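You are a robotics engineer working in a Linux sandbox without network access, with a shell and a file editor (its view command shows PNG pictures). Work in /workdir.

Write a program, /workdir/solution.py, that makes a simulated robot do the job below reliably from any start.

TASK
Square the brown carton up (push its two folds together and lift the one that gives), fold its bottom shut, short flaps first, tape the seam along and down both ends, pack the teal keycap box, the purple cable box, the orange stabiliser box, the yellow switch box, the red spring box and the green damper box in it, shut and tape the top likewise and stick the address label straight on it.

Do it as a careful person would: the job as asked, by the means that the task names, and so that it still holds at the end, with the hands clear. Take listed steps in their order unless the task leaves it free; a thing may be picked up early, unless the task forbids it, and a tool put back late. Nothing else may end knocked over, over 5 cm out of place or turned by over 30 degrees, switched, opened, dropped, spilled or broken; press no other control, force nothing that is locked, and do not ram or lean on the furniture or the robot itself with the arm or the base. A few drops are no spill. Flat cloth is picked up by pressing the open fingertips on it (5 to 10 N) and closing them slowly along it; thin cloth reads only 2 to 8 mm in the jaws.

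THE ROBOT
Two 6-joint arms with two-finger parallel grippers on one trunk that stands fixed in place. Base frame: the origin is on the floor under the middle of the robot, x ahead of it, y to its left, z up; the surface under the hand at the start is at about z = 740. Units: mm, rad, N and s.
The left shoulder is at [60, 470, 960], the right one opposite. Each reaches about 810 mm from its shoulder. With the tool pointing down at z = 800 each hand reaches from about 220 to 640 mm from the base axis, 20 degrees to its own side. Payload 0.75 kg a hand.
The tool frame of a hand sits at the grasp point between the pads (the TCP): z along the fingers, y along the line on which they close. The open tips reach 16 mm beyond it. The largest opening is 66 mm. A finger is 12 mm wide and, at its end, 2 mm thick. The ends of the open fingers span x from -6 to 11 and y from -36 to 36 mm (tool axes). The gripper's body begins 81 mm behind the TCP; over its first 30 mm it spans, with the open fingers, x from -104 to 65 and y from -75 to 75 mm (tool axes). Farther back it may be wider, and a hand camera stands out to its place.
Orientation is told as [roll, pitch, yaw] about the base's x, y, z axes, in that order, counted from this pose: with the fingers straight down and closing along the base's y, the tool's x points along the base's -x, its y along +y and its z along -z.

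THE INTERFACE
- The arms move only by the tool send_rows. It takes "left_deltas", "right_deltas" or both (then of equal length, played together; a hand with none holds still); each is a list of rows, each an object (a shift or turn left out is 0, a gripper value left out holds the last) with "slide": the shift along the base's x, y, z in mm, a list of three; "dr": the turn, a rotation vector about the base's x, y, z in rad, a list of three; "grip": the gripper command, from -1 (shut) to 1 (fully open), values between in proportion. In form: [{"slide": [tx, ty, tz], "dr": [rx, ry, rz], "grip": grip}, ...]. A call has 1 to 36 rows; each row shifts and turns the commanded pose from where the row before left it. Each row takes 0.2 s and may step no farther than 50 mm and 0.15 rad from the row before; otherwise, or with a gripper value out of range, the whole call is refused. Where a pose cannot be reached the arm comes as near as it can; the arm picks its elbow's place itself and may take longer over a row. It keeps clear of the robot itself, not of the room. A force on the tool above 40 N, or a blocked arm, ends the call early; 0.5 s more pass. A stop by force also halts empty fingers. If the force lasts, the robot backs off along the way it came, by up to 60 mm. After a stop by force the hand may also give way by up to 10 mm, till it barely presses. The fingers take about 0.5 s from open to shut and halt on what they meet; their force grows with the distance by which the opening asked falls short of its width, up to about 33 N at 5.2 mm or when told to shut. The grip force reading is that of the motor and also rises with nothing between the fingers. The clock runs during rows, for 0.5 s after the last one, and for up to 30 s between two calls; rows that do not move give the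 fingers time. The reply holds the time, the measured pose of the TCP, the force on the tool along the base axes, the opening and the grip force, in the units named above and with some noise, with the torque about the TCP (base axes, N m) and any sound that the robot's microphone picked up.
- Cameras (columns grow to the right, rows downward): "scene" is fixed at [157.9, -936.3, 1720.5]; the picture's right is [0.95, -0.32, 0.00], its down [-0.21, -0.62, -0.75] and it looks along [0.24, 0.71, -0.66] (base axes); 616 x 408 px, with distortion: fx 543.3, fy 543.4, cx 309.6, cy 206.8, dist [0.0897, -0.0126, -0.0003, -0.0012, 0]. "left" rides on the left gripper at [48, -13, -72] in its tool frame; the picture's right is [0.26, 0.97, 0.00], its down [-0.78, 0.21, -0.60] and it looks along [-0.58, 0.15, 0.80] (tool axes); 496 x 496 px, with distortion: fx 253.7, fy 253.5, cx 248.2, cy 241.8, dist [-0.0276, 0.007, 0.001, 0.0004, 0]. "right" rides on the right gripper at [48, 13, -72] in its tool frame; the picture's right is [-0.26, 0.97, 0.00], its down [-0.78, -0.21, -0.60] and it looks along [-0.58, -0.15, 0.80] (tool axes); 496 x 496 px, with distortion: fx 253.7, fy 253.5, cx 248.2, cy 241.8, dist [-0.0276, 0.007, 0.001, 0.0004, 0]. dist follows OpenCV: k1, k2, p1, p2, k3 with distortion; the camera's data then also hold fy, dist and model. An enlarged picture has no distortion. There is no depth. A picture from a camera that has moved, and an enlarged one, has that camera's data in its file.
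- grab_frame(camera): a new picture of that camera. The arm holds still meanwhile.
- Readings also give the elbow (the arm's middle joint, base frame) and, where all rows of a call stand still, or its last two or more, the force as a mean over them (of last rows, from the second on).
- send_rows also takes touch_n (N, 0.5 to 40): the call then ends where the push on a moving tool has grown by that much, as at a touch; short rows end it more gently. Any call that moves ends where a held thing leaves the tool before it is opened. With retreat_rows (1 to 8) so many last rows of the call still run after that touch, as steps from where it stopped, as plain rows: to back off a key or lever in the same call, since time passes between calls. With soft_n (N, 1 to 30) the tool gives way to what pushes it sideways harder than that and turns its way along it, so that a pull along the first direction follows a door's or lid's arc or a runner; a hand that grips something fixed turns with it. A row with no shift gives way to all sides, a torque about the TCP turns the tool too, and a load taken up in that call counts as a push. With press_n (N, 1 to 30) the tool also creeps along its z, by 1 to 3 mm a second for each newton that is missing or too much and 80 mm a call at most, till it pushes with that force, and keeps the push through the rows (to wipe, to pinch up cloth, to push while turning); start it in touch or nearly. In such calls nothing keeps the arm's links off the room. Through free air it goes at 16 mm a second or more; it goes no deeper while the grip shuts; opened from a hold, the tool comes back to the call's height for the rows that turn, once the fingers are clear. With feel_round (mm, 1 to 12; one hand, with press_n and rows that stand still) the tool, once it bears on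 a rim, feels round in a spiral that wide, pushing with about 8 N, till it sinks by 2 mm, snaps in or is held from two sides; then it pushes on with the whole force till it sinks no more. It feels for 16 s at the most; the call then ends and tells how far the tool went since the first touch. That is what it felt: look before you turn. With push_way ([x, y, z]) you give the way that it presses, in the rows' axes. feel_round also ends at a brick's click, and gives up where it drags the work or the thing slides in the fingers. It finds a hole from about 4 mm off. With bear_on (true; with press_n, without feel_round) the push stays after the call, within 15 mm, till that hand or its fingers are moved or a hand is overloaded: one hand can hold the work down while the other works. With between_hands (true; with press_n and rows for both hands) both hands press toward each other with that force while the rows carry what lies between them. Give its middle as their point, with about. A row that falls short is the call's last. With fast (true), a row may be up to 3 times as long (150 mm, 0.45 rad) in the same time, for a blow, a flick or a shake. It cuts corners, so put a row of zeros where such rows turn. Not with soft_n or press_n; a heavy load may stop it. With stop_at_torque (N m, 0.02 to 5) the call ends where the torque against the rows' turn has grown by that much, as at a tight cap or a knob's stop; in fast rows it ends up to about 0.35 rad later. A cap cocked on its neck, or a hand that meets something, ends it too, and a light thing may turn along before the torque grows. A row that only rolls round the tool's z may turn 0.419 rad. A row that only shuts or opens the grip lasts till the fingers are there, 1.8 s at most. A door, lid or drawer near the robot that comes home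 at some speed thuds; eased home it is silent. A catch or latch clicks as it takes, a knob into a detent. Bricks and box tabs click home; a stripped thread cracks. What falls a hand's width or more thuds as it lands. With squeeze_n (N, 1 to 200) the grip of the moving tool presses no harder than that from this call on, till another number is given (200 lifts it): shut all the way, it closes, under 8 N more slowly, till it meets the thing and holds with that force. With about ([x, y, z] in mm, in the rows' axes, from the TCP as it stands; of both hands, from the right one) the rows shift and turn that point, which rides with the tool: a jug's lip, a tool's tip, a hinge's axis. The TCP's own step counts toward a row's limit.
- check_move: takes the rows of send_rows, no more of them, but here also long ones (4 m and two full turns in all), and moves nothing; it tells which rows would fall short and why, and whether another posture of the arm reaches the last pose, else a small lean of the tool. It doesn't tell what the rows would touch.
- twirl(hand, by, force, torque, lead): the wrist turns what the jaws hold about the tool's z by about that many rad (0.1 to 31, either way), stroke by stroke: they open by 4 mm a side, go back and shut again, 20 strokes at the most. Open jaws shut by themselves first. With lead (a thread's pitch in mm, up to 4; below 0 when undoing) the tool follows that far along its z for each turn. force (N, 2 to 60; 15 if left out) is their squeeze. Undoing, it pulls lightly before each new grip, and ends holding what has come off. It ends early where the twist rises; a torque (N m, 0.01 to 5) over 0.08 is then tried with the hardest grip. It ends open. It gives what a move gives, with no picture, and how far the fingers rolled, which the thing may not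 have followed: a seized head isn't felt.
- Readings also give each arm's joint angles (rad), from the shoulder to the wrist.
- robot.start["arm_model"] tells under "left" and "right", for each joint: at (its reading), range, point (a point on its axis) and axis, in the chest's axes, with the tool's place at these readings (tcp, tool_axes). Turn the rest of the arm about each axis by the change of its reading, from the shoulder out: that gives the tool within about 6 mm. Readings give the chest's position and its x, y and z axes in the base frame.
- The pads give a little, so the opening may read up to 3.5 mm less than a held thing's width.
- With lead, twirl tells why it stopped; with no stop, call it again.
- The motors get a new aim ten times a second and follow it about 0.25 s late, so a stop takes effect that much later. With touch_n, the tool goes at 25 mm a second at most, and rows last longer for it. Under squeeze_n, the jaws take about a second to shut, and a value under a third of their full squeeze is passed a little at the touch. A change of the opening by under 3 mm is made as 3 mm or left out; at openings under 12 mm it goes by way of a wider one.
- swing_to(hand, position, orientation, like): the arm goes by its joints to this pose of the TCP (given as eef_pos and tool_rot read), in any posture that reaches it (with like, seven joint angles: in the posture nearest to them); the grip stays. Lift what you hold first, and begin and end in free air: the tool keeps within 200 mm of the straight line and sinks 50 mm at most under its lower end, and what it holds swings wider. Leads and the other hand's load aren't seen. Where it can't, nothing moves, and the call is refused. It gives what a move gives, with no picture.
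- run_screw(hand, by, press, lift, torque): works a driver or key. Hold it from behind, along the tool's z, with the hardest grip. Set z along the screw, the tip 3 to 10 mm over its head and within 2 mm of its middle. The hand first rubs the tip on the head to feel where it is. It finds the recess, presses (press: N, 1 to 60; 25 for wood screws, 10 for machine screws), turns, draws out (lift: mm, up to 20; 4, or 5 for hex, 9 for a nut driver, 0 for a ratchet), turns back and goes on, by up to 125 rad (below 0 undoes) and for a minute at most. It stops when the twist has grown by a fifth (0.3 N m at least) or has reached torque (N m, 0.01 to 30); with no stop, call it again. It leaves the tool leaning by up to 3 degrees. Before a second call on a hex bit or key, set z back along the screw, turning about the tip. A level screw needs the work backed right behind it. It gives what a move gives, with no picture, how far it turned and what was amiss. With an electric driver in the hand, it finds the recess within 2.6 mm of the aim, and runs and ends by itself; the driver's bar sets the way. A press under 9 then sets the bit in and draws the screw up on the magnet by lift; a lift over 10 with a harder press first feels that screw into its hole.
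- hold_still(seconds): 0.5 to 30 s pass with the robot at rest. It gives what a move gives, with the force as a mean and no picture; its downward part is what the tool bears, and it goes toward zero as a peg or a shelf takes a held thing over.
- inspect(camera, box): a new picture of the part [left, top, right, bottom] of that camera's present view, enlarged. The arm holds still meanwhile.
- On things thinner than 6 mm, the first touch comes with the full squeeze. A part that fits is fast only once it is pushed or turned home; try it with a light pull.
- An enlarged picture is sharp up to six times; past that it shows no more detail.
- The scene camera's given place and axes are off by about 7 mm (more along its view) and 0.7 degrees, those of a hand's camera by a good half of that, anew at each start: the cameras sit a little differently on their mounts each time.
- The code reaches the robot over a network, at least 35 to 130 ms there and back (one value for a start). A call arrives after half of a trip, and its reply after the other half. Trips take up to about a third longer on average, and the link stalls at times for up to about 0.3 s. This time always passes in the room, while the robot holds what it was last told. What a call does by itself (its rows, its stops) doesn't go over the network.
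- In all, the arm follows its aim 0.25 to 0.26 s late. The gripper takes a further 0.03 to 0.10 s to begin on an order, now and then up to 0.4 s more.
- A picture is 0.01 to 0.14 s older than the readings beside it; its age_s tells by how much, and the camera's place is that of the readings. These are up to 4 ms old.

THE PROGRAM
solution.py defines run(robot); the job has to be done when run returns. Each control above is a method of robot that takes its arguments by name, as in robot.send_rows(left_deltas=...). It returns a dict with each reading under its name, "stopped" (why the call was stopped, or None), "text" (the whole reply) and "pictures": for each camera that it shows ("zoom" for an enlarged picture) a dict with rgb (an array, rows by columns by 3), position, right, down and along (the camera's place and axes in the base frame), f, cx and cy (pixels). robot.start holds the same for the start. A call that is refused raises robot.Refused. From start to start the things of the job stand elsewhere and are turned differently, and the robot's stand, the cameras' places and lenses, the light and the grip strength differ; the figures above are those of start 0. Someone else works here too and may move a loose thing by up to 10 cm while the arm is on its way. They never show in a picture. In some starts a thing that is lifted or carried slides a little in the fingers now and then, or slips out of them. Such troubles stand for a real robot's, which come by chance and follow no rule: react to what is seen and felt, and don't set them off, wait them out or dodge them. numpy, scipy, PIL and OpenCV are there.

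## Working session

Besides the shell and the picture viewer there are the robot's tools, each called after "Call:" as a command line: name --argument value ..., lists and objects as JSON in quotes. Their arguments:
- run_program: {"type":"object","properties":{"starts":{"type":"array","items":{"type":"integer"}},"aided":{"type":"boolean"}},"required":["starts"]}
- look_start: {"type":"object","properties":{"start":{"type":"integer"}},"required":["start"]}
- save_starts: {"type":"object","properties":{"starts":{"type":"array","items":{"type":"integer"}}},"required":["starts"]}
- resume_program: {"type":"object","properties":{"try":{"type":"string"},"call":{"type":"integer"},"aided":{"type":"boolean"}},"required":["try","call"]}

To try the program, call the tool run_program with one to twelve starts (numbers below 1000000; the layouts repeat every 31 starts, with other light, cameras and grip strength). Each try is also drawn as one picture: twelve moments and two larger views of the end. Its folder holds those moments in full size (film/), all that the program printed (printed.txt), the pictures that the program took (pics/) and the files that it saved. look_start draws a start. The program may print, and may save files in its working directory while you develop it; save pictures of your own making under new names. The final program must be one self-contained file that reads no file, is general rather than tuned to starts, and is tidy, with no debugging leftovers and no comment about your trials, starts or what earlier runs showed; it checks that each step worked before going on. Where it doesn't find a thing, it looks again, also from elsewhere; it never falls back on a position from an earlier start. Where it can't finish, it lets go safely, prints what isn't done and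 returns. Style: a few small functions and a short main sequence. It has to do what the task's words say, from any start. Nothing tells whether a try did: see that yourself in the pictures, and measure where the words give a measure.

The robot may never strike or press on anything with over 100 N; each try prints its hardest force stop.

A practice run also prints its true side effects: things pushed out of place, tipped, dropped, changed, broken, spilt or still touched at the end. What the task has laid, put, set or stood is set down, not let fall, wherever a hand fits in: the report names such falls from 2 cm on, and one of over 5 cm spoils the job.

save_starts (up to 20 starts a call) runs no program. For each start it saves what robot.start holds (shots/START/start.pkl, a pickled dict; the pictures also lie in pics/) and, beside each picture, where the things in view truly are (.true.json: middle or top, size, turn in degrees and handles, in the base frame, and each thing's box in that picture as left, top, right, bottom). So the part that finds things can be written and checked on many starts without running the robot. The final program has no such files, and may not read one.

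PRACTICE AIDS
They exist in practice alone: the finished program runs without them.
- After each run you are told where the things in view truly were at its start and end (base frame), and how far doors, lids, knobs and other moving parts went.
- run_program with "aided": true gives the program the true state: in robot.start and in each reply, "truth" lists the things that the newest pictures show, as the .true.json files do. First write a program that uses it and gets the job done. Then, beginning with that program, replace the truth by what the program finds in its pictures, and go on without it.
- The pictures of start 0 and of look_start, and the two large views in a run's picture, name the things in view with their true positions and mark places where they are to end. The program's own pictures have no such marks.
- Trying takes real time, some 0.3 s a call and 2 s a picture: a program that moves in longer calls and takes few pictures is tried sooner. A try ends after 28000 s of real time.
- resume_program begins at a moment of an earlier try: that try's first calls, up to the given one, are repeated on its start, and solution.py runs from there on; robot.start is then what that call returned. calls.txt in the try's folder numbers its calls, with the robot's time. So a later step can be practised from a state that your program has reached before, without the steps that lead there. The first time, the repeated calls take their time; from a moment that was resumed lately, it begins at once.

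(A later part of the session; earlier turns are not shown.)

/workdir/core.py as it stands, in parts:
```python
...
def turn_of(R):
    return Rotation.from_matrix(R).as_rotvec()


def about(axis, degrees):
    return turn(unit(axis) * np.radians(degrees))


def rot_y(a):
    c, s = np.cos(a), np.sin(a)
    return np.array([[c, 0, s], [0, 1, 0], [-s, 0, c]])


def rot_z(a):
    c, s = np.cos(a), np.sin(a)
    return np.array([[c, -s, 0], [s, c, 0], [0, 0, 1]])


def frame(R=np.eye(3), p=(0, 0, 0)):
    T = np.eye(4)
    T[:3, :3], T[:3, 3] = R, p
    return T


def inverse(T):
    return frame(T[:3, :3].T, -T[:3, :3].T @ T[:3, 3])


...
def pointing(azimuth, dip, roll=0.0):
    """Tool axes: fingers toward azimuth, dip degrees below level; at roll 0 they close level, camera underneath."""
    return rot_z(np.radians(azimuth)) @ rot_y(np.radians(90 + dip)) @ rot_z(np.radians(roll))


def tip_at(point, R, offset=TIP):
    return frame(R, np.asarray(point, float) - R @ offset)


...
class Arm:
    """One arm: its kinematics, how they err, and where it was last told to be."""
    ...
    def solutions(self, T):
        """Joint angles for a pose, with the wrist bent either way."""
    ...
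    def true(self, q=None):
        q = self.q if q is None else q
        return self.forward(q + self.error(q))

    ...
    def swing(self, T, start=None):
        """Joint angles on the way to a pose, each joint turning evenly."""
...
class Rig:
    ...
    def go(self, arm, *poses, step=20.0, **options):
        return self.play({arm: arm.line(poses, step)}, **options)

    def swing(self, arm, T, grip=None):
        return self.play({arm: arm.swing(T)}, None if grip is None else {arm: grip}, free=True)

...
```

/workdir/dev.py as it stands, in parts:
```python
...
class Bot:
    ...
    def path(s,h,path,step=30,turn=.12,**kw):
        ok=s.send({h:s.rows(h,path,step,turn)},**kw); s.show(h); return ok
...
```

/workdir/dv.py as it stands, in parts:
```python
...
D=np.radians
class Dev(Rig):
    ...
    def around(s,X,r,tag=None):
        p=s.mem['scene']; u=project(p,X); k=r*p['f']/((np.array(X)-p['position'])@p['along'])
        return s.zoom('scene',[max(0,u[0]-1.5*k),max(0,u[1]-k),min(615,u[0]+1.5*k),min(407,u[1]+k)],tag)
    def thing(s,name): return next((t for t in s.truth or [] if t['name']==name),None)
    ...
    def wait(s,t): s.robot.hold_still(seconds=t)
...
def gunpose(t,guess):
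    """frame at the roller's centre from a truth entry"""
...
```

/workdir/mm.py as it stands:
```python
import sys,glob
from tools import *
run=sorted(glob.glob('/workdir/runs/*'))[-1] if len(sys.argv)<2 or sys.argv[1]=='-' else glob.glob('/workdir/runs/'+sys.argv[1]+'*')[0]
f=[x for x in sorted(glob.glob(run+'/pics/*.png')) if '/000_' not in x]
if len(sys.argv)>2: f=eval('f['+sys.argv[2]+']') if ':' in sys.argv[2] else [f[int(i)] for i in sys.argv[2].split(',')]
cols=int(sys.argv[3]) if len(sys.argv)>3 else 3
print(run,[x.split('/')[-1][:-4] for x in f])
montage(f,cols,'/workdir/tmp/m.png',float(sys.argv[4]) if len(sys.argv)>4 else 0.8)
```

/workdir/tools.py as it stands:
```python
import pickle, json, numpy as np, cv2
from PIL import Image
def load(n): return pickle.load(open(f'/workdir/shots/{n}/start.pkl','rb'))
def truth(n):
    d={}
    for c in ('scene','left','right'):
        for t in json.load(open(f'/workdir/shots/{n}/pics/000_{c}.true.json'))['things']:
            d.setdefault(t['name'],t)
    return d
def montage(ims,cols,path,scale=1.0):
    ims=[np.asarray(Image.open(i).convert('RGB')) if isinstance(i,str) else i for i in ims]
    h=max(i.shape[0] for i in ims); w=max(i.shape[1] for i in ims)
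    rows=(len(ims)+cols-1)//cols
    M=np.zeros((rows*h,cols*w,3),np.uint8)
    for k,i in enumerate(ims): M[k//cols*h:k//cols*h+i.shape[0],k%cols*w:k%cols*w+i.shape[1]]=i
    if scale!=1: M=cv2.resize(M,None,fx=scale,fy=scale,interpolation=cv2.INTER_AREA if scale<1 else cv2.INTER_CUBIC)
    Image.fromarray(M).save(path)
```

Call:
resume_program --try "020_start0" --call 20 --aided true

```text
start 0: the program crashed; ended at 56 s after 14 calls; force stops 0; side effects: post carton left bottom is still touched; post gun is still touched; picture: runs/022_start0/film.png
truly, at the start (base frame, mm): brown carton middle [476.0, 90.0, 742.0], turned -90.0 degrees; teal keycap box middle [350.0, 297.0, 758.0], turned -171.0 degrees; brown carton inside top [434.0, 90.0, 823.0], turned -90.0 degrees; purple cable box middle [675.0, 276.0, 758.0], turned -111.0 degrees; orange stabiliser box middle [565.0, 276.0, 758.0], turned -35.0 degrees; yellow switch box middle [327.0, 436.0, 758.0], turned 48.0 degrees; red spring box middle [566.0, 486.0, 758.0], turned 163.0 degrees; green damper box middle [657.0, 169.0, 758.0], turned -115.0 degrees; address label middle [561.0, -400.0, 815.0], turned -90.0 degrees; brown carton back bottom flap middle [387.0, -70.0, 751.0], turned to 0.0 degrees (shut 90.0, open 0.0); brown carton front bottom flap middle [387.0, 90.0, 742.0], turned to 0.0 degrees (shut 90.0, open 0.0); brown carton left bottom flap middle [391.0, 125.0, 748.0], turned to 0.0 degrees (shut 90.0, open 0.0); brown carton right bottom flap middle [391.0, -105.0, 745.0], turned to -0.0 degrees (shut 90.0, open 0.0); brown carton back wall middle [476.0, -70.0, 751.0], turned to 178.0 degrees (shut 90.0, open 0.0); brown carton left wall middle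 [476.0, 125.0, 748.0], turned to 2.0 degrees (shut 90.0, open 0.0); brown carton right wall middle [476.0, -105.0, 745.0], turned to 2.0 degrees (shut 90.0, open 0.0)
truly, at the end (base frame, mm): brown carton middle [429.0, 83.0, 742.0], turned -93.0 degrees; teal keycap box middle [350.0, 297.0, 758.0], turned -171.0 degrees; brown carton inside top [386.0, 85.0, 823.0], turned -93.0 degrees; purple cable box middle [675.0, 276.0, 758.0], turned -111.0 degrees; orange stabiliser box middle [565.0, 276.0, 758.0], turned -35.0 degrees; yellow switch box middle [327.0, 436.0, 758.0], turned 48.0 degrees; red spring box middle [566.0, 486.0, 758.0], turned 163.0 degrees; green damper box middle [657.0, 169.0, 758.0], turned -115.0 degrees; address label middle [561.0, -400.0, 815.0], turned -90.0 degrees; brown carton left bottom flap middle [345.0, 122.0, 748.0], turned to 0.3 degrees (shut 90.0, open 0.0); brown carton front bottom flap middle [340.0, 87.0, 742.0], turned to -0.0 degrees (shut 90.0, open 0.0); brown carton left wall middle [430.0, 118.0, 748.0], turned to 2.0 degrees (shut 90.0, open 0.0); blue tape gun middle [450.0, -76.0, 932.0], turned 87.0 degrees; brown carton left top flap middle [515.0, 114.0, 748.0], turned to 0.0 degrees (shut 90.0, open 0.0); brown carton front top flap middle [517.0, 79.0, 742.0], turned to -0.0 degrees (shut 90.0, open 0.0); brown carton back bottom flap middle [332.0, -72.0, 751.0], turned to 0.0 degrees (shut 90.0, open 0.0)
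truly, parts that move: brown carton back bottom flap turns from 90 (shut) to 0 (open) degrees: 0 at the start, 0 to 0 on the way, 0 at the end; brown carton front bottom flap turns from 90 (shut) to 0 (open) degrees: 0 at the start, 0 to 0.1 on the way, -0 at the end; brown carton left bottom flap turns from 90 (shut) to 0 (open) degrees: 0 at the start, 0 to 0.3 on the way, 0.3 at the end; brown carton right bottom flap turns from 90 (shut) to 0 (open) degrees: -0 at the start, -0 to 0.1 on the way, 0.1 at the end; brown carton back wall turns from 90 (shut) to 0 (open) degrees: 178 at the start, 178 to 178 on the way, 178 at the end; brown carton left wall turns from 90 (shut) to 0 (open) degrees: 2 at the start, 2 to 2 on the way, 2 at the end; brown carton right wall turns from 90 (shut) to 0 (open) degrees: 2 at the start, 2 to 2 on the way, 2 at the end; brown carton right top flap turns from 90 (shut) to 0 (open) degrees: -0 at the start, -0 to -0 on the way, -0 at the end
resumed at 32.0 32.0
t35.0 r tip [ 425. -129.  997.] err [ -1.   1. -18.] F [-6. -8. -7.] gap 21.6
   roller [591. -36. 889.] in tool [-100.   93.  185.] [-83.  15. 141.]
t37.3 l tip [349. 153. 793.] err [-1.  3. -7.] F [ 1. -2.  2.] gap 0.0
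t38.6 l tip [348. 153. 749.] err [-2.  3.  2.] F [-4.  4. 24.] gap 0.0
t44.6 r tip [471.  35. 975.] err [  1.  -2. -32.] F [-10. -15.  -8.] gap 21.6
   roller [427.  41. 766.] in tool [-105.   96.  174.] [  84.  -26. -155.]
t46.5 r tip [471.  34. 937.] err [  1.  -4. -44.] F [-0. -1. -1.] gap 21.6
   roller [426.  36. 727.] in tool [-105.   96.  175.] [  85.  -26. -156.]
t49.4 r tip [470. -16. 948.] err [ -1.  -3. -33.] F [ 9. 12. -5.] gap 21.6
   roller [426. -14. 739.] in tool [-103.   99.  174.] [-85.  27. 155.]
t53.1 r tip [469. -86. 953.] err [ -1.  -4. -28.] F [ 8.  9. -4.] gap 21.6
   roller [426. -81. 744.] in tool [-103.   97.  175.] [-85.  26. 155.]
t55.4 r tip [ 471. -105.  994.] err [  0.  -3. -17.] F [ 4.  5. -7.] gap 21.6
   roller [427. -98. 785.] in tool [-104.   98.  173.] [  84.  -26. -155.]
Traceback (most recent call last):
  File "solution.py", line 21, in run
    b.go(R,T(-100,794,-20),step=5); b.around([450,0,800],120); gun(Rg(-20))
    ~~~~^^^^^^^^^^^^^^^^^^^^^^^^^^
  File "/workdir/core.py", line 236, in go
    return self.play({arm: arm.line(poses, step)}, **options)
                           ~~~~~~~~^^^^^^^^^^^^^
  File "/workdir/core.py", line 181, in line
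    raise Failed(f"the {self.side} arm cannot reach {np.round(T[:3, 3])}")
core.Failed: the right arm cannot reach [460.  27. 986.]
```

```bash
cd /workdir; python3 mm.py - -8: 3 1
```

```text
/workdir/runs/022_start0 ['029_zoom', '035_zoom', '037_zoom', '039_zoom', '042_zoom', '044_zoom']
```

View /workdir/tmp/m.png

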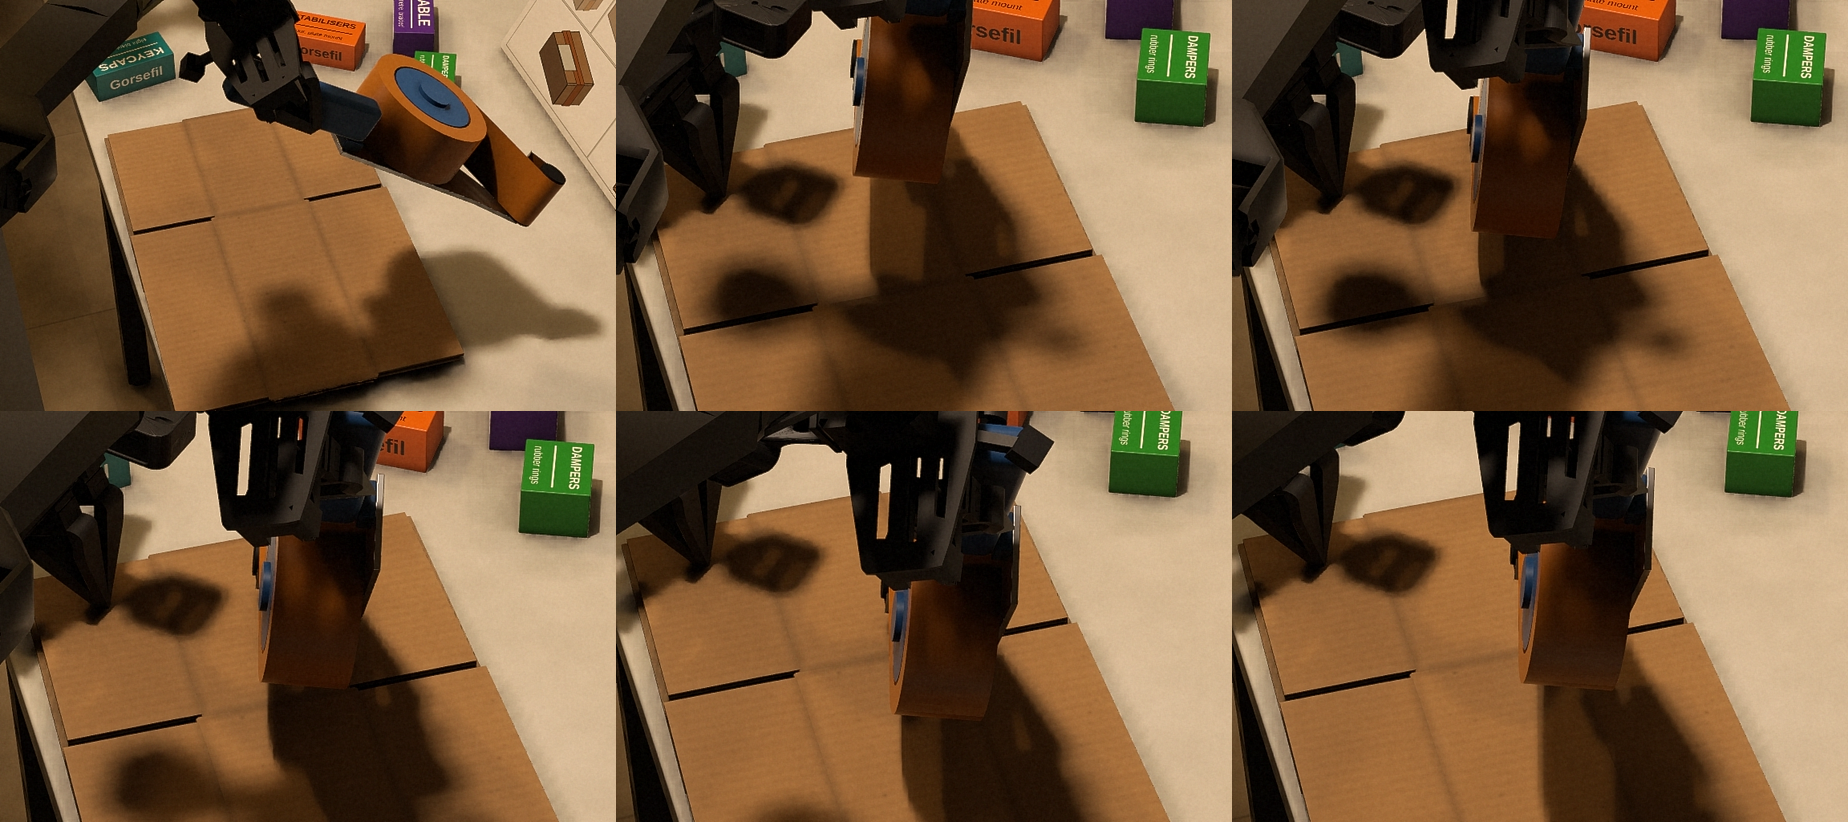

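```bash
cd /workdir; cat >> dv.py <<'E'
def gun_axes(az,a):
    """gun upright, drawn toward azimuth az, handle leaning a degrees that way"""
    return rot_z(D(az+90))@about([1,0,0],a)@rot_y(D(90))
H60=pointing(0,90).T@rot_y(D(60))
def gun_now(b,arm,show=True):
    t=b.thing('blue tape gun')
    if not t: return None
    G=gunpose(t,arm.true()[:3,:3]@H60); H=inverse(arm.true())@G
    if show: print('   roller',G[:3,3].round(0),'in tool',H[:3,3].round(0),np.degrees(turn_of(H[:3,:3]@H60.T)).round(0))
    return H
E
cat > solution.py <<'E'
import sys; sys.path.insert(0,'/workdir')
from dv import *
def run(robot):
    b=Dev(robot,'020'); L,R=b.arms
    b.around([480,-280,940],150); H=gun_now(b,R)
    if 'Fake' in str(robot): H=frame(H60,[-103,-33,178])
    R.point=H[:3,3]
    T=lambda x,z,a: frame(gun_axes(180,a),[x,-60,z+15])@inverse(H)
    b.swing(R,T(510,820,15))
    b.swing(L,tip_at([430,170,800],pointing(-90,70)),-1)
    b.go(L,(tip_at([430,170,747],pointing(-90,70)),[0,0,-12]))
    def see(): b.around([450,-60,800],130); gun_now(b,R)
    b.go(R,T(510,790,15),step=15); see()
    b.go(R,(T(510,764,15),[0,0,-6]),step=5); see()
    b.go(R,(T(460,764,15),[0,0,-6]),step=5); see()
    b.go(R,(T(400,764,25),[0,0,-6]),step=5); see()
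    b.go(R,T(380,794,25),step=5); see()
    b.go(R,T(360,794,-15),step=5); see()
    b.go(R,T(330,830,-30),step=5); see()
    b.go(R,T(300,880,-30),step=5); see()
    print([t for t in b.truth if 'tape' in t['name']])
E
T=32 python3 dry.py 2| tail -1
```

```text
   roller [ 558. -122.  769.] in tool [-151.  169.  136.] [-78.  86.   6.]Traceback (most recent call last):
  File "/workdir/dry.py", line 30, in <module>
    os.chdir('/workdir/tmp'); runpy.run_path('/workdir/solution.py')['run'](f); print('dry ok',f.t)
                              ~~~~~~~~~~~~~~~~~~~~~~~~~~~~~~~~~~~~~~~~~~~~~^^^
  File "/workdir/solution.py", line 19, in run
    b.go(R,T(330,830,-30),step=5); see()
    ~~~~^^^^^^^^^^^^^^^^^^^^^^^^^
  File "/workdir/core.py", line 236, in go
    return self.play({arm: arm.line(poses, step)}, **options)
                           ~~~~~~~~^^^^^^^^^^^^^
  File "/workdir/core.py", line 181, in line
    raise Failed(f"the {self.side} arm cannot reach {np.round(T[:3, 3])}")
core.Failed: the right arm cannot reach [ 461.  -60. 1007.]
```

Call:
resume_program --try "020_start0" --call 20 --aided true

```text
start 0: the program crashed; ended at 60 s after 16 calls; force stops 0; side effects: post carton left is still touched; post gun is still touched; picture: runs/023_start0/film.png
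truly, at the start (base frame, mm): brown carton middle [476.0, 90.0, 742.0], turned -90.0 degrees; teal keycap box middle [350.0, 297.0, 758.0], turned -171.0 degrees; brown carton inside top [434.0, 90.0, 823.0], turned -90.0 degrees; purple cable box middle [675.0, 276.0, 758.0], turned -111.0 degrees; orange stabiliser box middle [565.0, 276.0, 758.0], turned -35.0 degrees; yellow switch box middle [327.0, 436.0, 758.0], turned 48.0 degrees; red spring box middle [566.0, 486.0, 758.0], turned 163.0 degrees; green damper box middle [657.0, 169.0, 758.0], turned -115.0 degrees; address label middle [561.0, -400.0, 815.0], turned -90.0 degrees; brown carton back bottom flap middle [387.0, -70.0, 751.0], turned to 0.0 degrees (shut 90.0, open 0.0); brown carton front bottom flap middle [387.0, 90.0, 742.0], turned to 0.0 degrees (shut 90.0, open 0.0); brown carton left bottom flap middle [391.0, 125.0, 748.0], turned to 0.0 degrees (shut 90.0, open 0.0); brown carton right bottom flap middle [391.0, -105.0, 745.0], turned to -0.0 degrees (shut 90.0, open 0.0); brown carton back wall middle [476.0, -70.0, 751.0], turned to 178.0 degrees (shut 90.0, open 0.0); brown carton left wall middle [476.0, 125.0, 748.0], turned to 2.0 degrees (shut 90.0, open 0.0); brown carton right wall middle [476.0, -105.0, 745.0], turned to 2.0 degrees (shut 90.0, open 0.0)
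truly, at the end (base frame, mm): brown carton middle [427.0, 84.0, 742.0], turned -93.0 degrees; teal keycap box middle [350.0, 297.0, 758.0], turned -171.0 degrees; brown carton inside top [385.0, 87.0, 823.0], turned -93.0 degrees; purple cable box middle [675.0, 276.0, 758.0], turned -111.0 degrees; orange stabiliser box middle [565.0, 276.0, 758.0], turned -35.0 degrees; yellow switch box middle [327.0, 436.0, 758.0], turned 48.0 degrees; red spring box middle [566.0, 486.0, 758.0], turned 163.0 degrees; green damper box middle [657.0, 169.0, 758.0], turned -115.0 degrees; address label middle [561.0, -400.0, 815.0], turned -90.0 degrees; brown carton left wall middle [429.0, 120.0, 748.0], turned to 2.0 degrees (shut 90.0, open 0.0); brown carton left bottom flap middle [344.0, 124.0, 748.0], turned to 0.0 degrees (shut 90.0, open 0.0); brown carton left top flap middle [514.0, 115.0, 748.0], turned to 0.0 degrees (shut 90.0, open 0.0); blue tape gun middle [447.0, -57.0, 934.0], turned 171.0 degrees; brown carton front bottom flap middle [339.0, 89.0, 742.0], turned to 0.1 degrees (shut 90.0, open 0.0); brown carton front top flap middle [516.0, 80.0, 742.0], turned to 0.1 degrees (shut 90.0, open 0.0); brown carton back wall middle [419.0, -75.0, 751.0], turned to 178.0 degrees (shut 90.0, open 0.0)
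truly, parts that move: brown carton back bottom flap turns from 90 (shut) to 0 (open) degrees: 0 at the start, 0 to 0 on the way, 0 at the end; brown carton front bottom flap turns from 90 (shut) to 0 (open) degrees: 0 at the start, 0 to 0.1 on the way, 0.1 at the end; brown carton left bottom flap turns from 90 (shut) to 0 (open) degrees: 0 at the start, 0 to 0 on the way, 0 at the end; brown carton right bottom flap turns from 90 (shut) to 0 (open) degrees: -0 at the start, -0 to 0.1 on the way, 0.1 at the end; brown carton back wall turns from 90 (shut) to 0 (open) degrees: 178 at the start, 178 to 178 on the way, 178 at the end; brown carton left wall turns from 90 (shut) to 0 (open) degrees: 2 at the start, 2 to 2 on the way, 2 at the end; brown carton right wall turns from 90 (shut) to 0 (open) degrees: 2 at the start, 2 to 2 on the way, 2 at the end; brown carton right top flap turns from 90 (shut) to 0 (open) degrees: -0 at the start, -0 to -0 on the way, -0 at the end
resumed at 32.0 32.0
   roller [ 625. -309.  878.] in tool [-120.  -41.  185.] [ 2. -1.  1.]
t36.1 r tip [ 487.  -42. 1020.] err [ -0.   1. -26.] F [-10.  -8.  -7.] gap 21.6
t39.9 l tip [424. 175. 788.] err [ -6.   5. -12.] F [-7.  3.  2.] gap 0.0
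t41.1 l tip [428. 172. 747.] err [-2.  2.  0.] F [-1.  3. 17.] gap 0.0
t42.0 r tip [ 489.  -42. 1027.] err [ 2.  0. 10.] F [12. 10. -1.] gap 21.6
   roller [517. -41. 816.] in tool [-108.  -38.  193.] [-1.  1.  3.]
t43.9 r tip [488. -46. 983.] err [ 1. -4. -7.] F [-0.  1. -0.] gap 21.6
   roller [514. -50. 773.] in tool [-108.  -35.  193.] [-2.  1.  3.]
t46.8 r tip [438. -44. 992.] err [ 1. -1.  2.] F [11. 10. -2.] gap 21.6
   roller [466. -47. 783.] in tool [-108.  -37.  192.] [-2.  1.  3.]
t51.5 r tip [341. -45. 991.] err [ 0. -3.  8.] F [ 6.  9. -4.] gap 21.6
   roller [400. -43. 791.] in tool [-102.  -39.  192.] [-0.  2.  2.]
t53.8 r tip [ 322.  -45. 1026.] err [ 1. -2. 13.] F [ 1.  1. -9.] gap 21.6
   roller [385. -40. 828.] in tool [-100.  -37.  194.] [-2.  2.  3.]
t60.0 r tip [ 448.  -45. 1008.] err [ 2. -3.  4.] F [-12.  -8.  -9.] gap 21.6
   roller [367. -48. 808.] in tool [-111.  -37.  195.] [-1.  1.  4.]
Traceback (most recent call last):
  File "solution.py", line 19, in run
    b.go(R,T(330,830,-30),step=5); see()
    ~~~~^^^^^^^^^^^^^^^^^^^^^^^^^
  File "/workdir/core.py", line 236, in go
    return self.play({arm: arm.line(poses, step)}, **options)
                           ~~~~~~~~^^^^^^^^^^^^^
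  File "/workdir/core.py", line 181, in line
    raise Failed(f"the {self.side} arm cannot reach {np.round(T[:3, 3])}")
core.Failed: the right arm cannot reach [ 469.  -53. 1022.]
```

```bash
cd /workdir; python3 mm.py - -8: 3 1
```

```text
/workdir/runs/023_start0 ['028_zoom', '035_zoom', '037_zoom', '040_zoom', '042_zoom', '045_zoom', '048_zoom']
```

View /workdir/tmp/m.png

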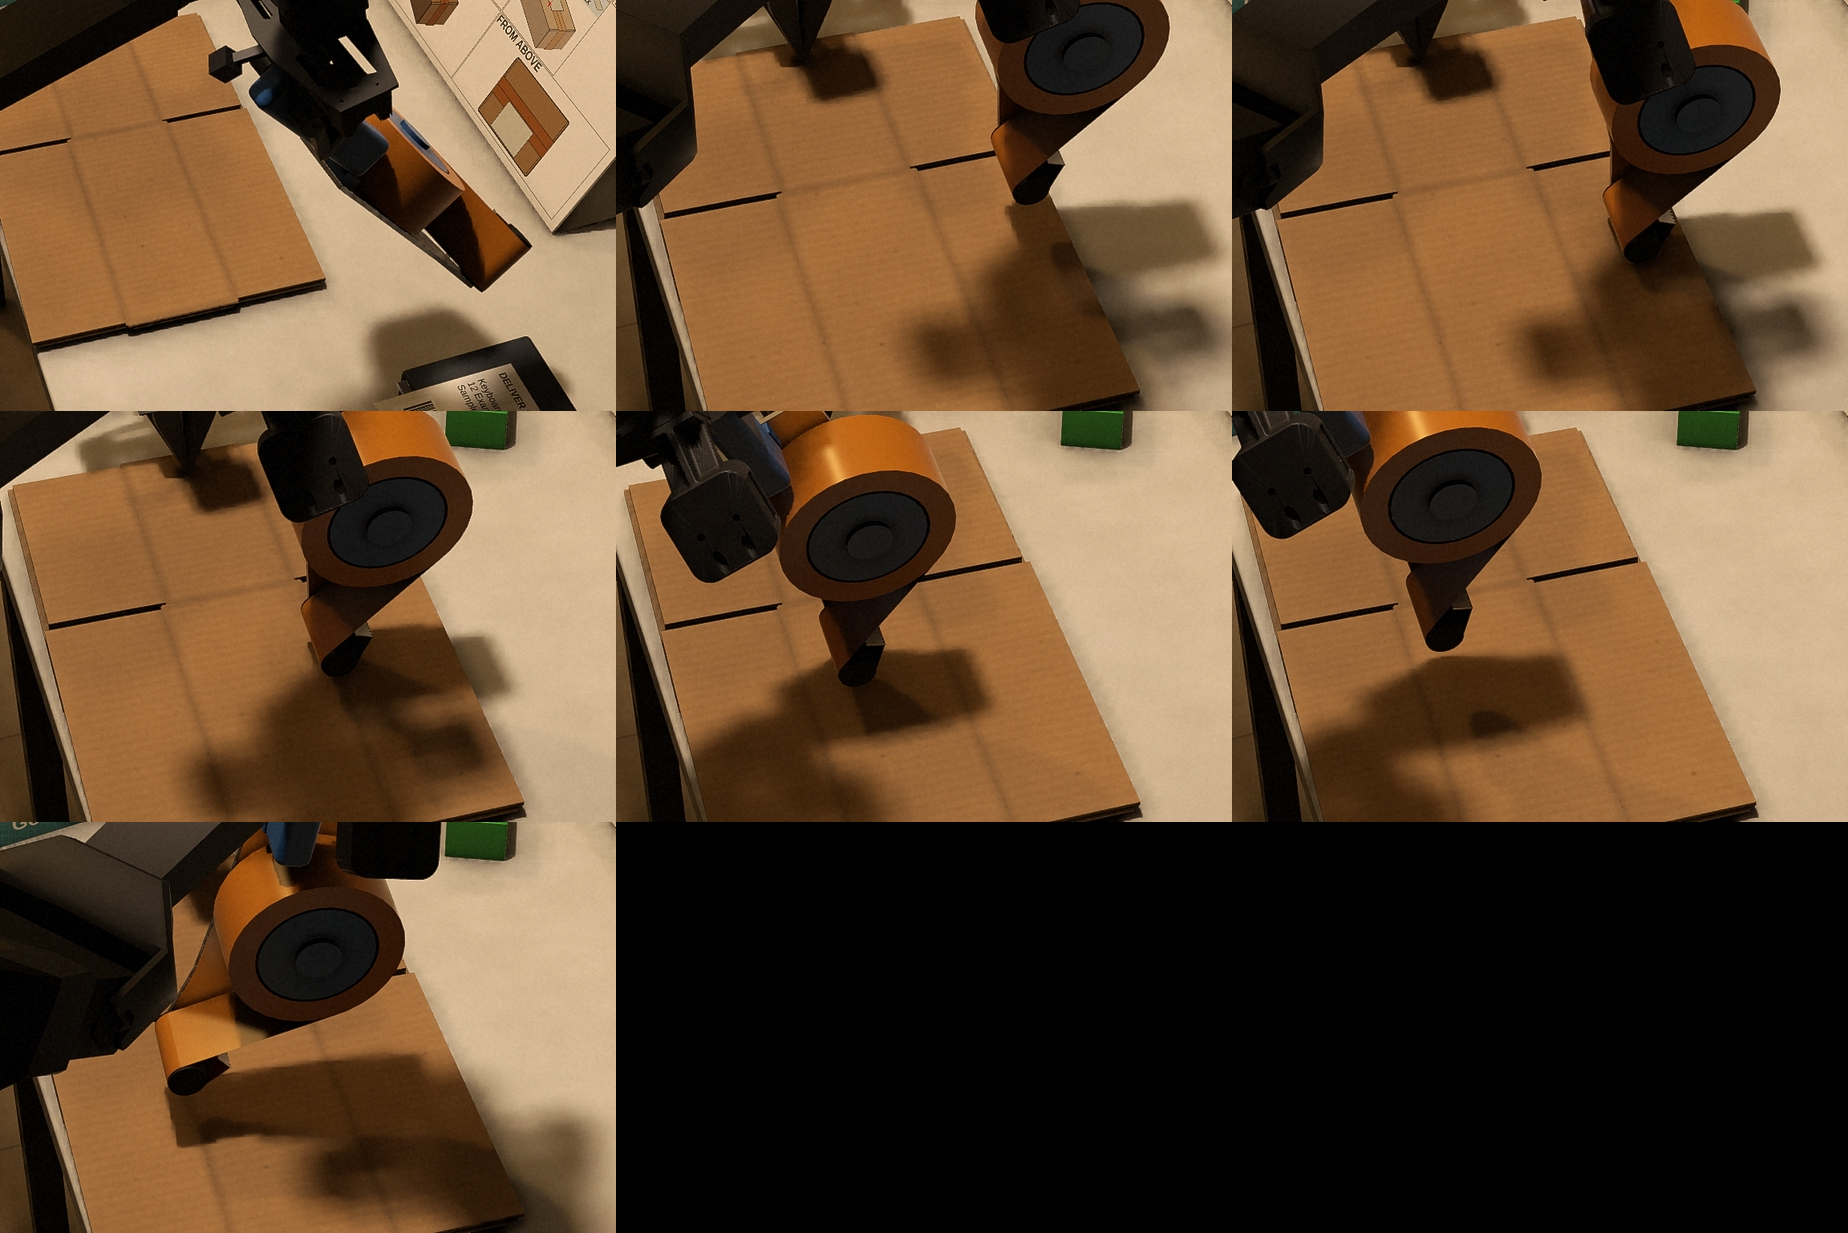

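```bash
cd /workdir; grep " 42.0" runs/023_start0/calls.txt; cat > solution.py <<'E'
import sys; sys.path.insert(0,'/workdir')
from dv import *
def run(robot):
    b=Dev(robot,'023'); L,R=b.arms
    H=frame(H60,[-108,-38,193]); R.point=H[:3,3]
    T=lambda x,z,a: frame(gun_axes(180,a),[x,-60,z])@inverse(H)
    def see(): b.around([440,-60,780],100); gun_now(b,R)
    b.go(R,(T(510,760,15),[0,0,-8]),step=5); see()
    b.go(R,(T(480,755,15),[0,0,-10]),step=5); see()
    b.go(R,(T(450,755,15),[0,0,-10]),step=5); see()
    b.go(R,(T(400,755,25),[0,0,-10]),step=5); see()
    b.go(R,T(380,785,25),step=5); see()
    b.go(R,T(370,785,-15),step=5); see()
    b.go(R,T(330,790,-25),step=5); see()
    b.go(R,T(300,850,-15),step=5); see()
    print([t for t in b.truth if 'tape' in t['name']])
E
T=42 python3 dry.py 2| tail -1
```

```text
25 42.0 s send_rows
dry ok 67.0
```

Call:
resume_program --try "023_start0" --call 25 --aided true

```text
start 0: the program ran to its end; ended at 69 s after 16 calls; force stops 0; side effects: post carton left is still touched; post gun is still touched; picture: runs/024_start0/film.png
truly, at the start (base frame, mm): brown carton middle [476.0, 90.0, 742.0], turned -90.0 degrees; teal keycap box middle [350.0, 297.0, 758.0], turned -171.0 degrees; brown carton inside top [434.0, 90.0, 823.0], turned -90.0 degrees; purple cable box middle [675.0, 276.0, 758.0], turned -111.0 degrees; orange stabiliser box middle [565.0, 276.0, 758.0], turned -35.0 degrees; yellow switch box middle [327.0, 436.0, 758.0], turned 48.0 degrees; red spring box middle [566.0, 486.0, 758.0], turned 163.0 degrees; green damper box middle [657.0, 169.0, 758.0], turned -115.0 degrees; address label middle [561.0, -400.0, 815.0], turned -90.0 degrees; brown carton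 back bottom flap middle [387.0, -70.0, 751.0], turned to 0.0 degrees (shut 90.0, open 0.0); brown carton front bottom flap middle [387.0, 90.0, 742.0], turned to 0.0 degrees (shut 90.0, open 0.0); brown carton left bottom flap middle [391.0, 125.0, 748.0], turned to 0.0 degrees (shut 90.0, open 0.0); brown carton right bottom flap middle [391.0, -105.0, 745.0], turned to -0.0 degrees (shut 90.0, open 0.0); brown carton back wall middle [476.0, -70.0, 751.0], turned to 178.0 degrees (shut 90.0, open 0.0); brown carton left wall middle [476.0, 125.0, 748.0], turned to 2.0 degrees (shut 90.0, open 0.0); brown carton right wall middle [476.0, -105.0, 745.0], turned to 2.0 degrees (shut 90.0, open 0.0)
truly, at the end (base frame, mm): brown carton middle [427.0, 84.0, 742.0], turned -93.0 degrees; teal keycap box middle [350.0, 297.0, 758.0], turned -171.0 degrees; brown carton inside top [385.0, 87.0, 823.0], turned -93.0 degrees; purple cable box middle [675.0, 276.0, 758.0], turned -111.0 degrees; orange stabiliser box middle [565.0, 276.0, 758.0], turned -35.0 degrees; yellow switch box middle [327.0, 436.0, 758.0], turned 48.0 degrees; red spring box middle [566.0, 486.0, 758.0], turned 163.0 degrees; green damper box middle [657.0, 169.0, 758.0], turned -115.0 degrees; address label middle [561.0, -400.0, 815.0], turned -90.0 degrees; brown carton left wall middle [429.0, 119.0, 748.0], turned to 2.0 degrees (shut 90.0, open 0.0); brown carton left bottom flap middle [344.0, 124.0, 748.0], turned to 0.0 degrees (shut 90.0, open 0.0); brown carton left top flap middle [514.0, 115.0, 748.0], turned to 0.0 degrees (shut 90.0, open 0.0); blue tape gun middle [391.0, -65.0, 976.0], turned 174.0 degrees; brown carton front bottom flap middle [339.0, 89.0, 742.0], turned to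 0.1 degrees (shut 90.0, open 0.0); brown carton front top flap middle [516.0, 80.0, 742.0], turned to 0.1 degrees (shut 90.0, open 0.0); brown carton back wall middle [419.0, -75.0, 751.0], turned to 178.0 degrees (shut 90.0, open 0.0)
truly, parts that move: brown carton back bottom flap turns from 90 (shut) to 0 (open) degrees: 0 at the start, 0 to 0 on the way, 0 at the end; brown carton front bottom flap turns from 90 (shut) to 0 (open) degrees: 0 at the start, 0 to 0.1 on the way, 0.1 at the end; brown carton left bottom flap turns from 90 (shut) to 0 (open) degrees: 0 at the start, 0 to 0 on the way, 0 at the end; brown carton right bottom flap turns from 90 (shut) to 0 (open) degrees: -0 at the start, -0 to 0.1 on the way, 0.1 at the end; brown carton back wall turns from 90 (shut) to 0 (open) degrees: 178 at the start, 178 to 178 on the way, 178 at the end; brown carton left wall turns from 90 (shut) to 0 (open) degrees: 2 at the start, 2 to 2 on the way, 2 at the end; brown carton right wall turns from 90 (shut) to 0 (open) degrees: 2 at the start, 2 to 2 on the way, 2 at the end; brown carton right top flap turns from 90 (shut) to 0 (open) degrees: -0 at the start, -0 to -0 on the way, -0 at the end
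resumed at 42.0 42.0
t44.6 r tip [494. -52. 975.] err [1. 1. 4.] F [ 6.  7. 13.] gap 21.6
   roller [513. -59. 764.] in tool [-111.  -38.  191.] [-1. -0.  4.]
t46.9 r tip [465. -55. 975.] err [ 2. -2.  9.] F [9. 6. 0.] gap 21.6
   roller [486. -63. 765.] in tool [-109.  -37.  191.] [-2.  0.  5.]
t48.9 r tip [434. -56. 975.] err [ 1. -3.  9.] F [9. 8. 1.] gap 21.6
   roller [454. -66. 765.] in tool [-111.  -38.  190.] [-0.  0.  2.]
t53.1 r tip [346. -57. 967.] err [-0. -4.  7.] F [ 7.  8. -1.] gap 21.6
   roller [397. -62. 765.] in tool [-104.  -39.  191.] [-0.  1.  2.]
t55.5 r tip [ 327.  -55. 1003.] err [ 1. -2. 13.] F [  2.   1. -11.] gap 21.6
   roller [382. -58. 802.] in tool [-104.  -39.  192.] [-1.  1.  4.]
t62.0 r tip [462. -55. 979.] err [ 1. -2.  2.] F [-14.  -8.  -8.] gap 21.6
   roller [371. -63. 777.] in tool [-115.  -38.  201.] [-1.  1.  3.]
t63.9 r tip [454. -56. 965.] err [ 1. -3.  2.] F [-15.  -9.  -8.] gap 21.6
   roller [328. -62. 781.] in tool [-114.  -38.  202.] [-1.  1.  3.]
t68.8 r tip [ 396.  -52. 1055.] err [ 6.  0. 13.] F [13. 10. -0.] gap 21.6
   roller [307. -56. 853.] in tool [-112.  -39.  201.] [-1.  1.  4.]
[{'name': 'blue tape gun', 'centre': [391.0, -65.0, 977.0], 'size': [307.0, 125.0, 58.0], 'yaw': 174.0, 'tilt': 90, 'foot_top_z': [812.0, 1141.0], 'handles': [[398.0, -66.0, 1071.0]]}]
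```

```bash
cd /workdir; python3 mm.py - -8: 3 1
```

```text
/workdir/runs/024_start0 ['037_zoom', '040_zoom', '042_zoom', '045_zoom', '047_zoom', '050_zoom', '052_zoom', '055_zoom']
```

View /workdir/tmp/m.png

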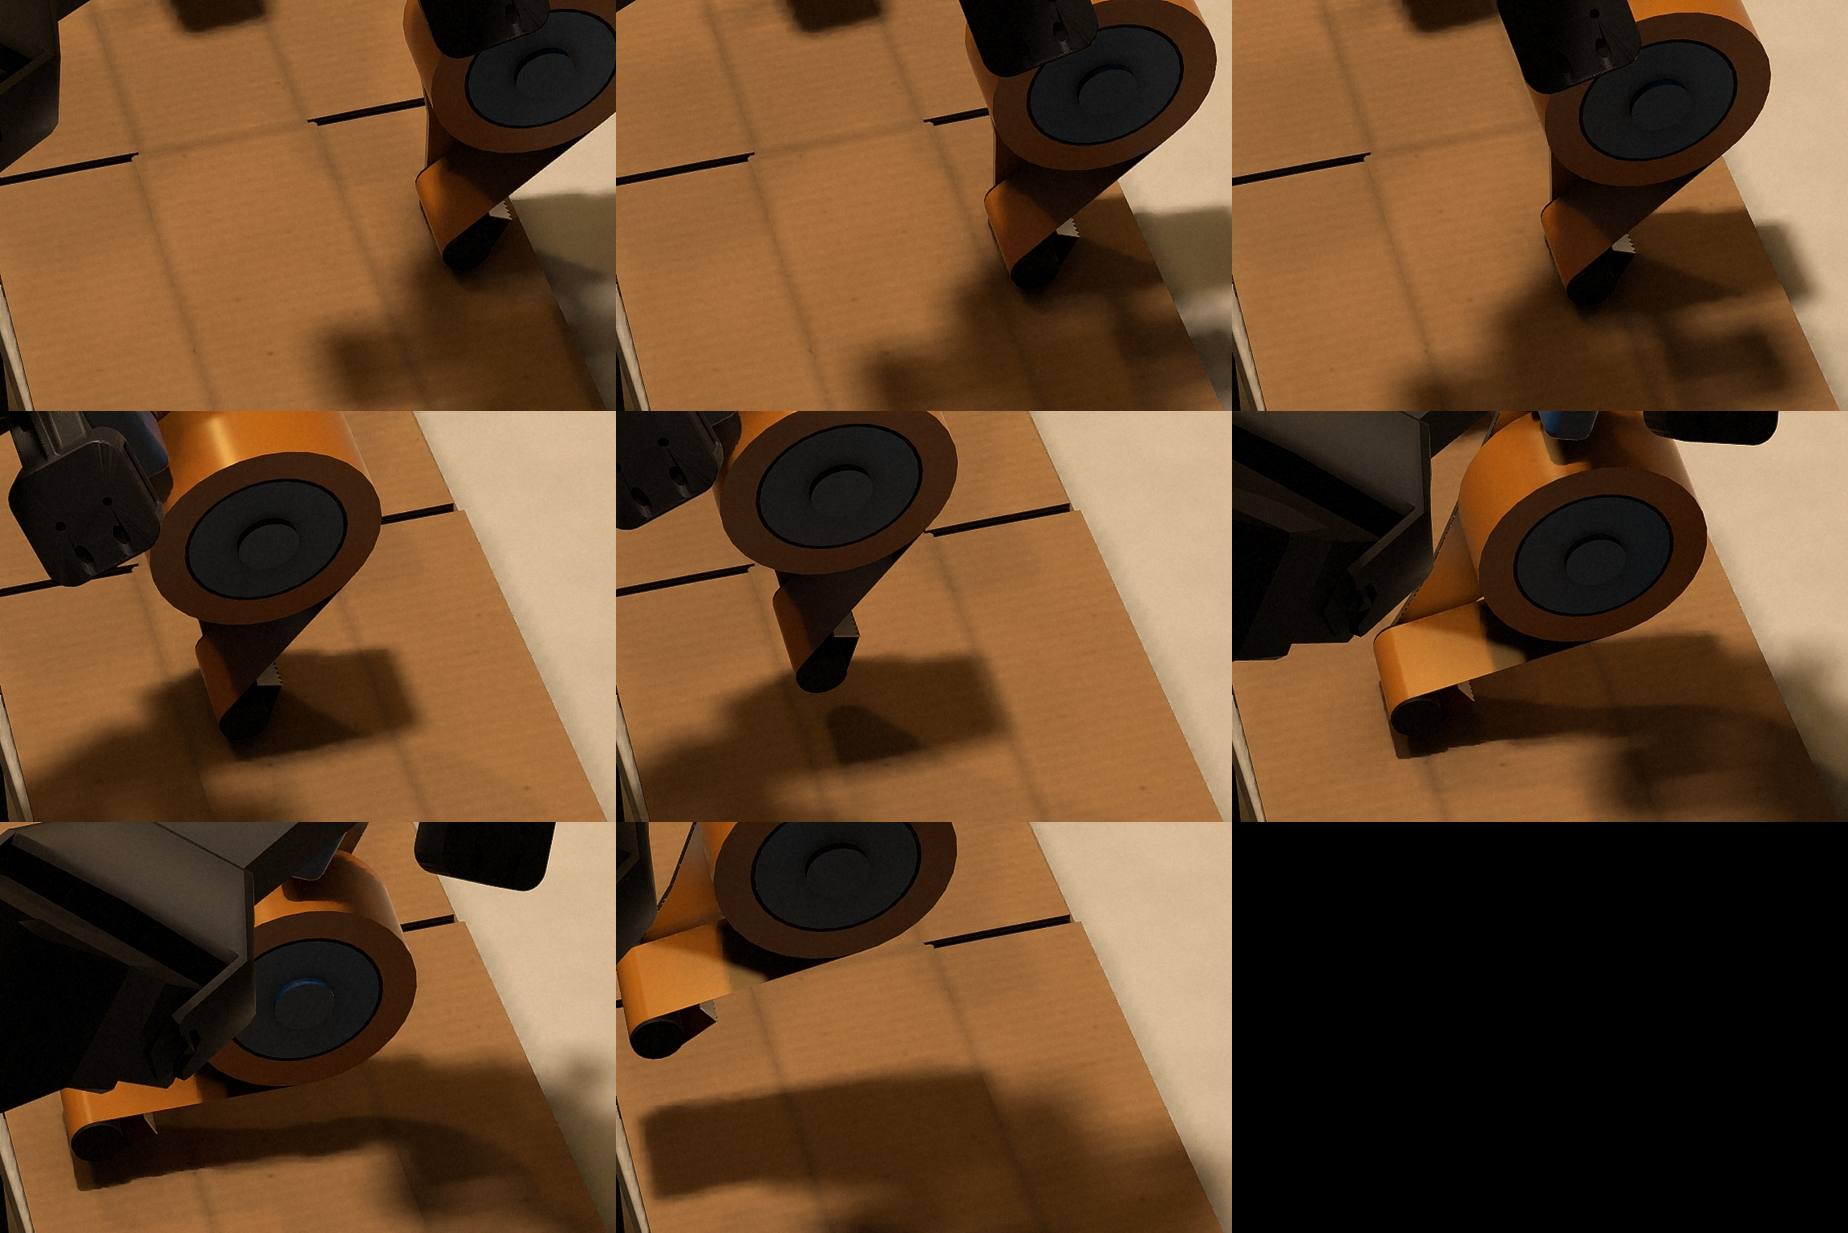

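```bash
cd /workdir; grep " 44.6" runs/024_start0/calls.txt; cat > solution.py <<'E'
import sys; sys.path.insert(0,'/workdir')
from dv import *
def run(robot):
    b=Dev(robot,'024'); L,R=b.arms
    H=frame(H60,[-108,-38,193]); R.point=H[:3,3]
    T=lambda x,z,a,y=-60,o=0: frame(about([1,0,0],o)@gun_axes(180,a),[x,y,z])@inverse(H)
    def see(): b.around([440,-80,780],140); gun_now(b,R)
    b.go(R,T(480,790,15),T(480,790,55),step=12)
    b.go(R,(T(480,755,55),[0,0,-12]),step=8); b.wait(1)
    b.go(R,(T(400,755,55),[0,0,-12]),step=8); see()
    b.go(R,(T(480,755,55),[0,0,-12]),step=8); see()
    b.go(R,T(440,800,30,-120),T(400,800,-28,-120),step=15)
    b.go(R,(T(400,760,-30,-120),[0,0,-20]),step=8); b.wait(1); see()
    b.go(R,(T(340,760,-20,-120),[0,0,-15]),step=8); see()
    b.go(R,T(340,800,0,-120),T(480,800,15,-120,-6),step=15)
    b.go(R,(T(480,755,15,-120,-6),[0,0,-22]),step=8); b.wait(1)
    b.go(R,(T(400,755,15,-120,6),[0,0,-22]),step=8); see()
    b.go(R,T(340,830,15,-120),step=15); see()
E
T=44.6 python3 dry.py 2| tail -1
```

```text
26 44.6 s send_rows
resumed at 44.6 44.6Traceback (most recent call last):
  File "/workdir/dry.py", line 30, in <module>
    os.chdir('/workdir/tmp'); runpy.run_path('/workdir/solution.py')['run'](f); print('dry ok',f.t)
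                              ~~~~~~~~~~~~~~~~~~~~~~~~~~~~~~~~~~~~~~~~~~~~~^^^
  File "/workdir/solution.py", line 8, in run
    b.go(R,T(480,790,15),T(480,790,55),step=12)
    ~~~~^^^^^^^^^^^^^^^^^^^^^^^^^^^^^^^^^^^^^^^
  File "/workdir/core.py", line 236, in go
    return self.play({arm: arm.line(poses, step)}, **options)
                           ~~~~~~~~^^^^^^^^^^^^^
  File "/workdir/core.py", line 181, in line
    raise Failed(f"the {self.side} arm cannot reach {np.round(T[:3, 3])}")
core.Failed: the right arm cannot reach [321. -63. 948.]
```

```bash
cd /workdir; cat > tmp/r1.py <<'E'
import sys; sys.path.insert(0,'/workdir')
from dv import *; import tools
s=tools.load(0); R=Arm('right',s); H=frame(H60,[-108,-38,193])
for az,p in ((180,[400,-60,850]),(90,[420,-20,850]),(-90,[400,-20,850]),(0,[400,-60,850]),(135,[400,-60,850]),(-135,[400,-60,850])):
  print(az)
  for a in (-30,0,30,60):
    print('  ',a,[np.degrees(q).round().astype(int).tolist() for q in R.solutions(frame(gun_axes(az,a),p)@inverse(H))])
E
python3 tmp/r1.py
```

```text
180
   -30 []
   0 [[39, 27, 54, 23, 79, 129], [39, 27, 54, -157, -79, -51]]
   30 [[60, 0, 100, -11, 40, 148], [60, 0, 100, 169, -40, -32]]
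   60 [[87, 1, 125, -88, 46, -137], [87, 1, 125, 92, -46, 43]]
90
   -30 [[41, -1, 109, 0, 31, -132], [41, -1, 109, -180, -31, 48]]
   0 [[58, 27, 55, -25, 82, -122], [58, 27, 55, 155, -82, 58]]
   30 []
   60 []
-90
   -30 []
   0 []
   30 [[33, 38, 42, 42, 108, 35], [33, 38, 42, -138, -108, -145]]
   60 [[16, 26, 88, 59, 94, -13], [16, 26, 88, -121, -94, 167]]
0
   -30 [[78, 36, 53, -35, 114, -12], [78, 36, 53, 145, -114, 168]]
   0 []
   30 []
   60 []
135
   -30 [[22, 22, 76, 40, 67, 154], [22, 22, 76, -140, -67, -26]]
   0 [[47, 13, 75, -1, 61, -178], [47, 13, 75, 179, -61, 2]]
   30 [[72, 24, 65, -39, 76, -157], [72, 24, 65, 141, -76, 23]]
   60 [[86, 50, 45, -64, 94, -156], [86, 50, 45, 116, -94, 24]]
-135
   -30 []
   0 []
   30 [[37, 3, 96, 39, 62, 61], [37, 3, 96, -141, -62, -119]]
   60 [[31, -15, 143, 93, 42, -13], [31, -15, 143, -87, -42, 167]]
```

```bash
cd /workdir; cat > solution.py <<'E'
import sys; sys.path.insert(0,'/workdir')
from dv import *
def run(robot):
    b=Dev(robot,'024'); L,R=b.arms
    H=frame(H60,[-108,-38,193]); R.point=H[:3,3]
    def T(x,z,a,y=-60,o=0,az=180): return frame(about([1,0,0],o)@gun_axes(az,a),[x,y+(x-440)*np.tan(D(az)),z])@inverse(H)
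    def see(): b.around([440,-80,780],140); gun_now(b,R)
    b.go(R,T(480,790,15),T(480,790,55,az=205),step=12)
    b.go(R,(T(480,755,55,az=205),[0,0,-12]),step=8); b.wait(1)
    b.go(R,(T(420,755,55,az=205),[0,0,-12]),step=8); see()
    b.go(R,(T(480,755,55,az=205),[0,0,-12]),step=8); see()
    b.go(R,T(440,800,30,-120),T(400,800,-28,-120),step=15)
    b.go(R,(T(400,760,-30,-120),[0,0,-20]),step=8); b.wait(1); see()
    b.go(R,(T(340,760,-20,-120),[0,0,-15]),step=8); see()
    b.go(R,T(340,800,0,-120),T(480,800,15,-120,-6),step=15)
    b.go(R,(T(480,755,15,-120,-6),[0,0,-22]),step=8); b.wait(1)
    b.go(R,(T(400,755,15,-120,6),[0,0,-22]),step=8); see()
    b.go(R,T(340,830,15,-120),step=15); see()
E
T=44.6 python3 dry.py 2| tail -1
```

```text
   roller [ 558. -122.  769.] in tool [-211.   -6.  159.] [-70.  25.  61.]Traceback (most recent call last):
  File "/workdir/dry.py", line 30, in <module>
    os.chdir('/workdir/tmp'); runpy.run_path('/workdir/solution.py')['run'](f); print('dry ok',f.t)
                              ~~~~~~~~~~~~~~~~~~~~~~~~~~~~~~~~~~~~~~~~~~~~~^^^
  File "/workdir/solution.py", line 12, in run
    b.go(R,T(440,800,30,-120),T(400,800,-28,-120),step=15)
    ~~~~^^^^^^^^^^^^^^^^^^^^^^^^^^^^^^^^^^^^^^^^^^^^^^^^^^
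  File "/workdir/core.py", line 236, in go
    return self.play({arm: arm.line(poses, step)}, **options)
                           ~~~~~~~~^^^^^^^^^^^^^
  File "/workdir/core.py", line 181, in line
    raise Failed(f"the {self.side} arm cannot reach {np.round(T[:3, 3])}")
core.Failed: the right arm cannot reach [ 537. -123.  977.]
```

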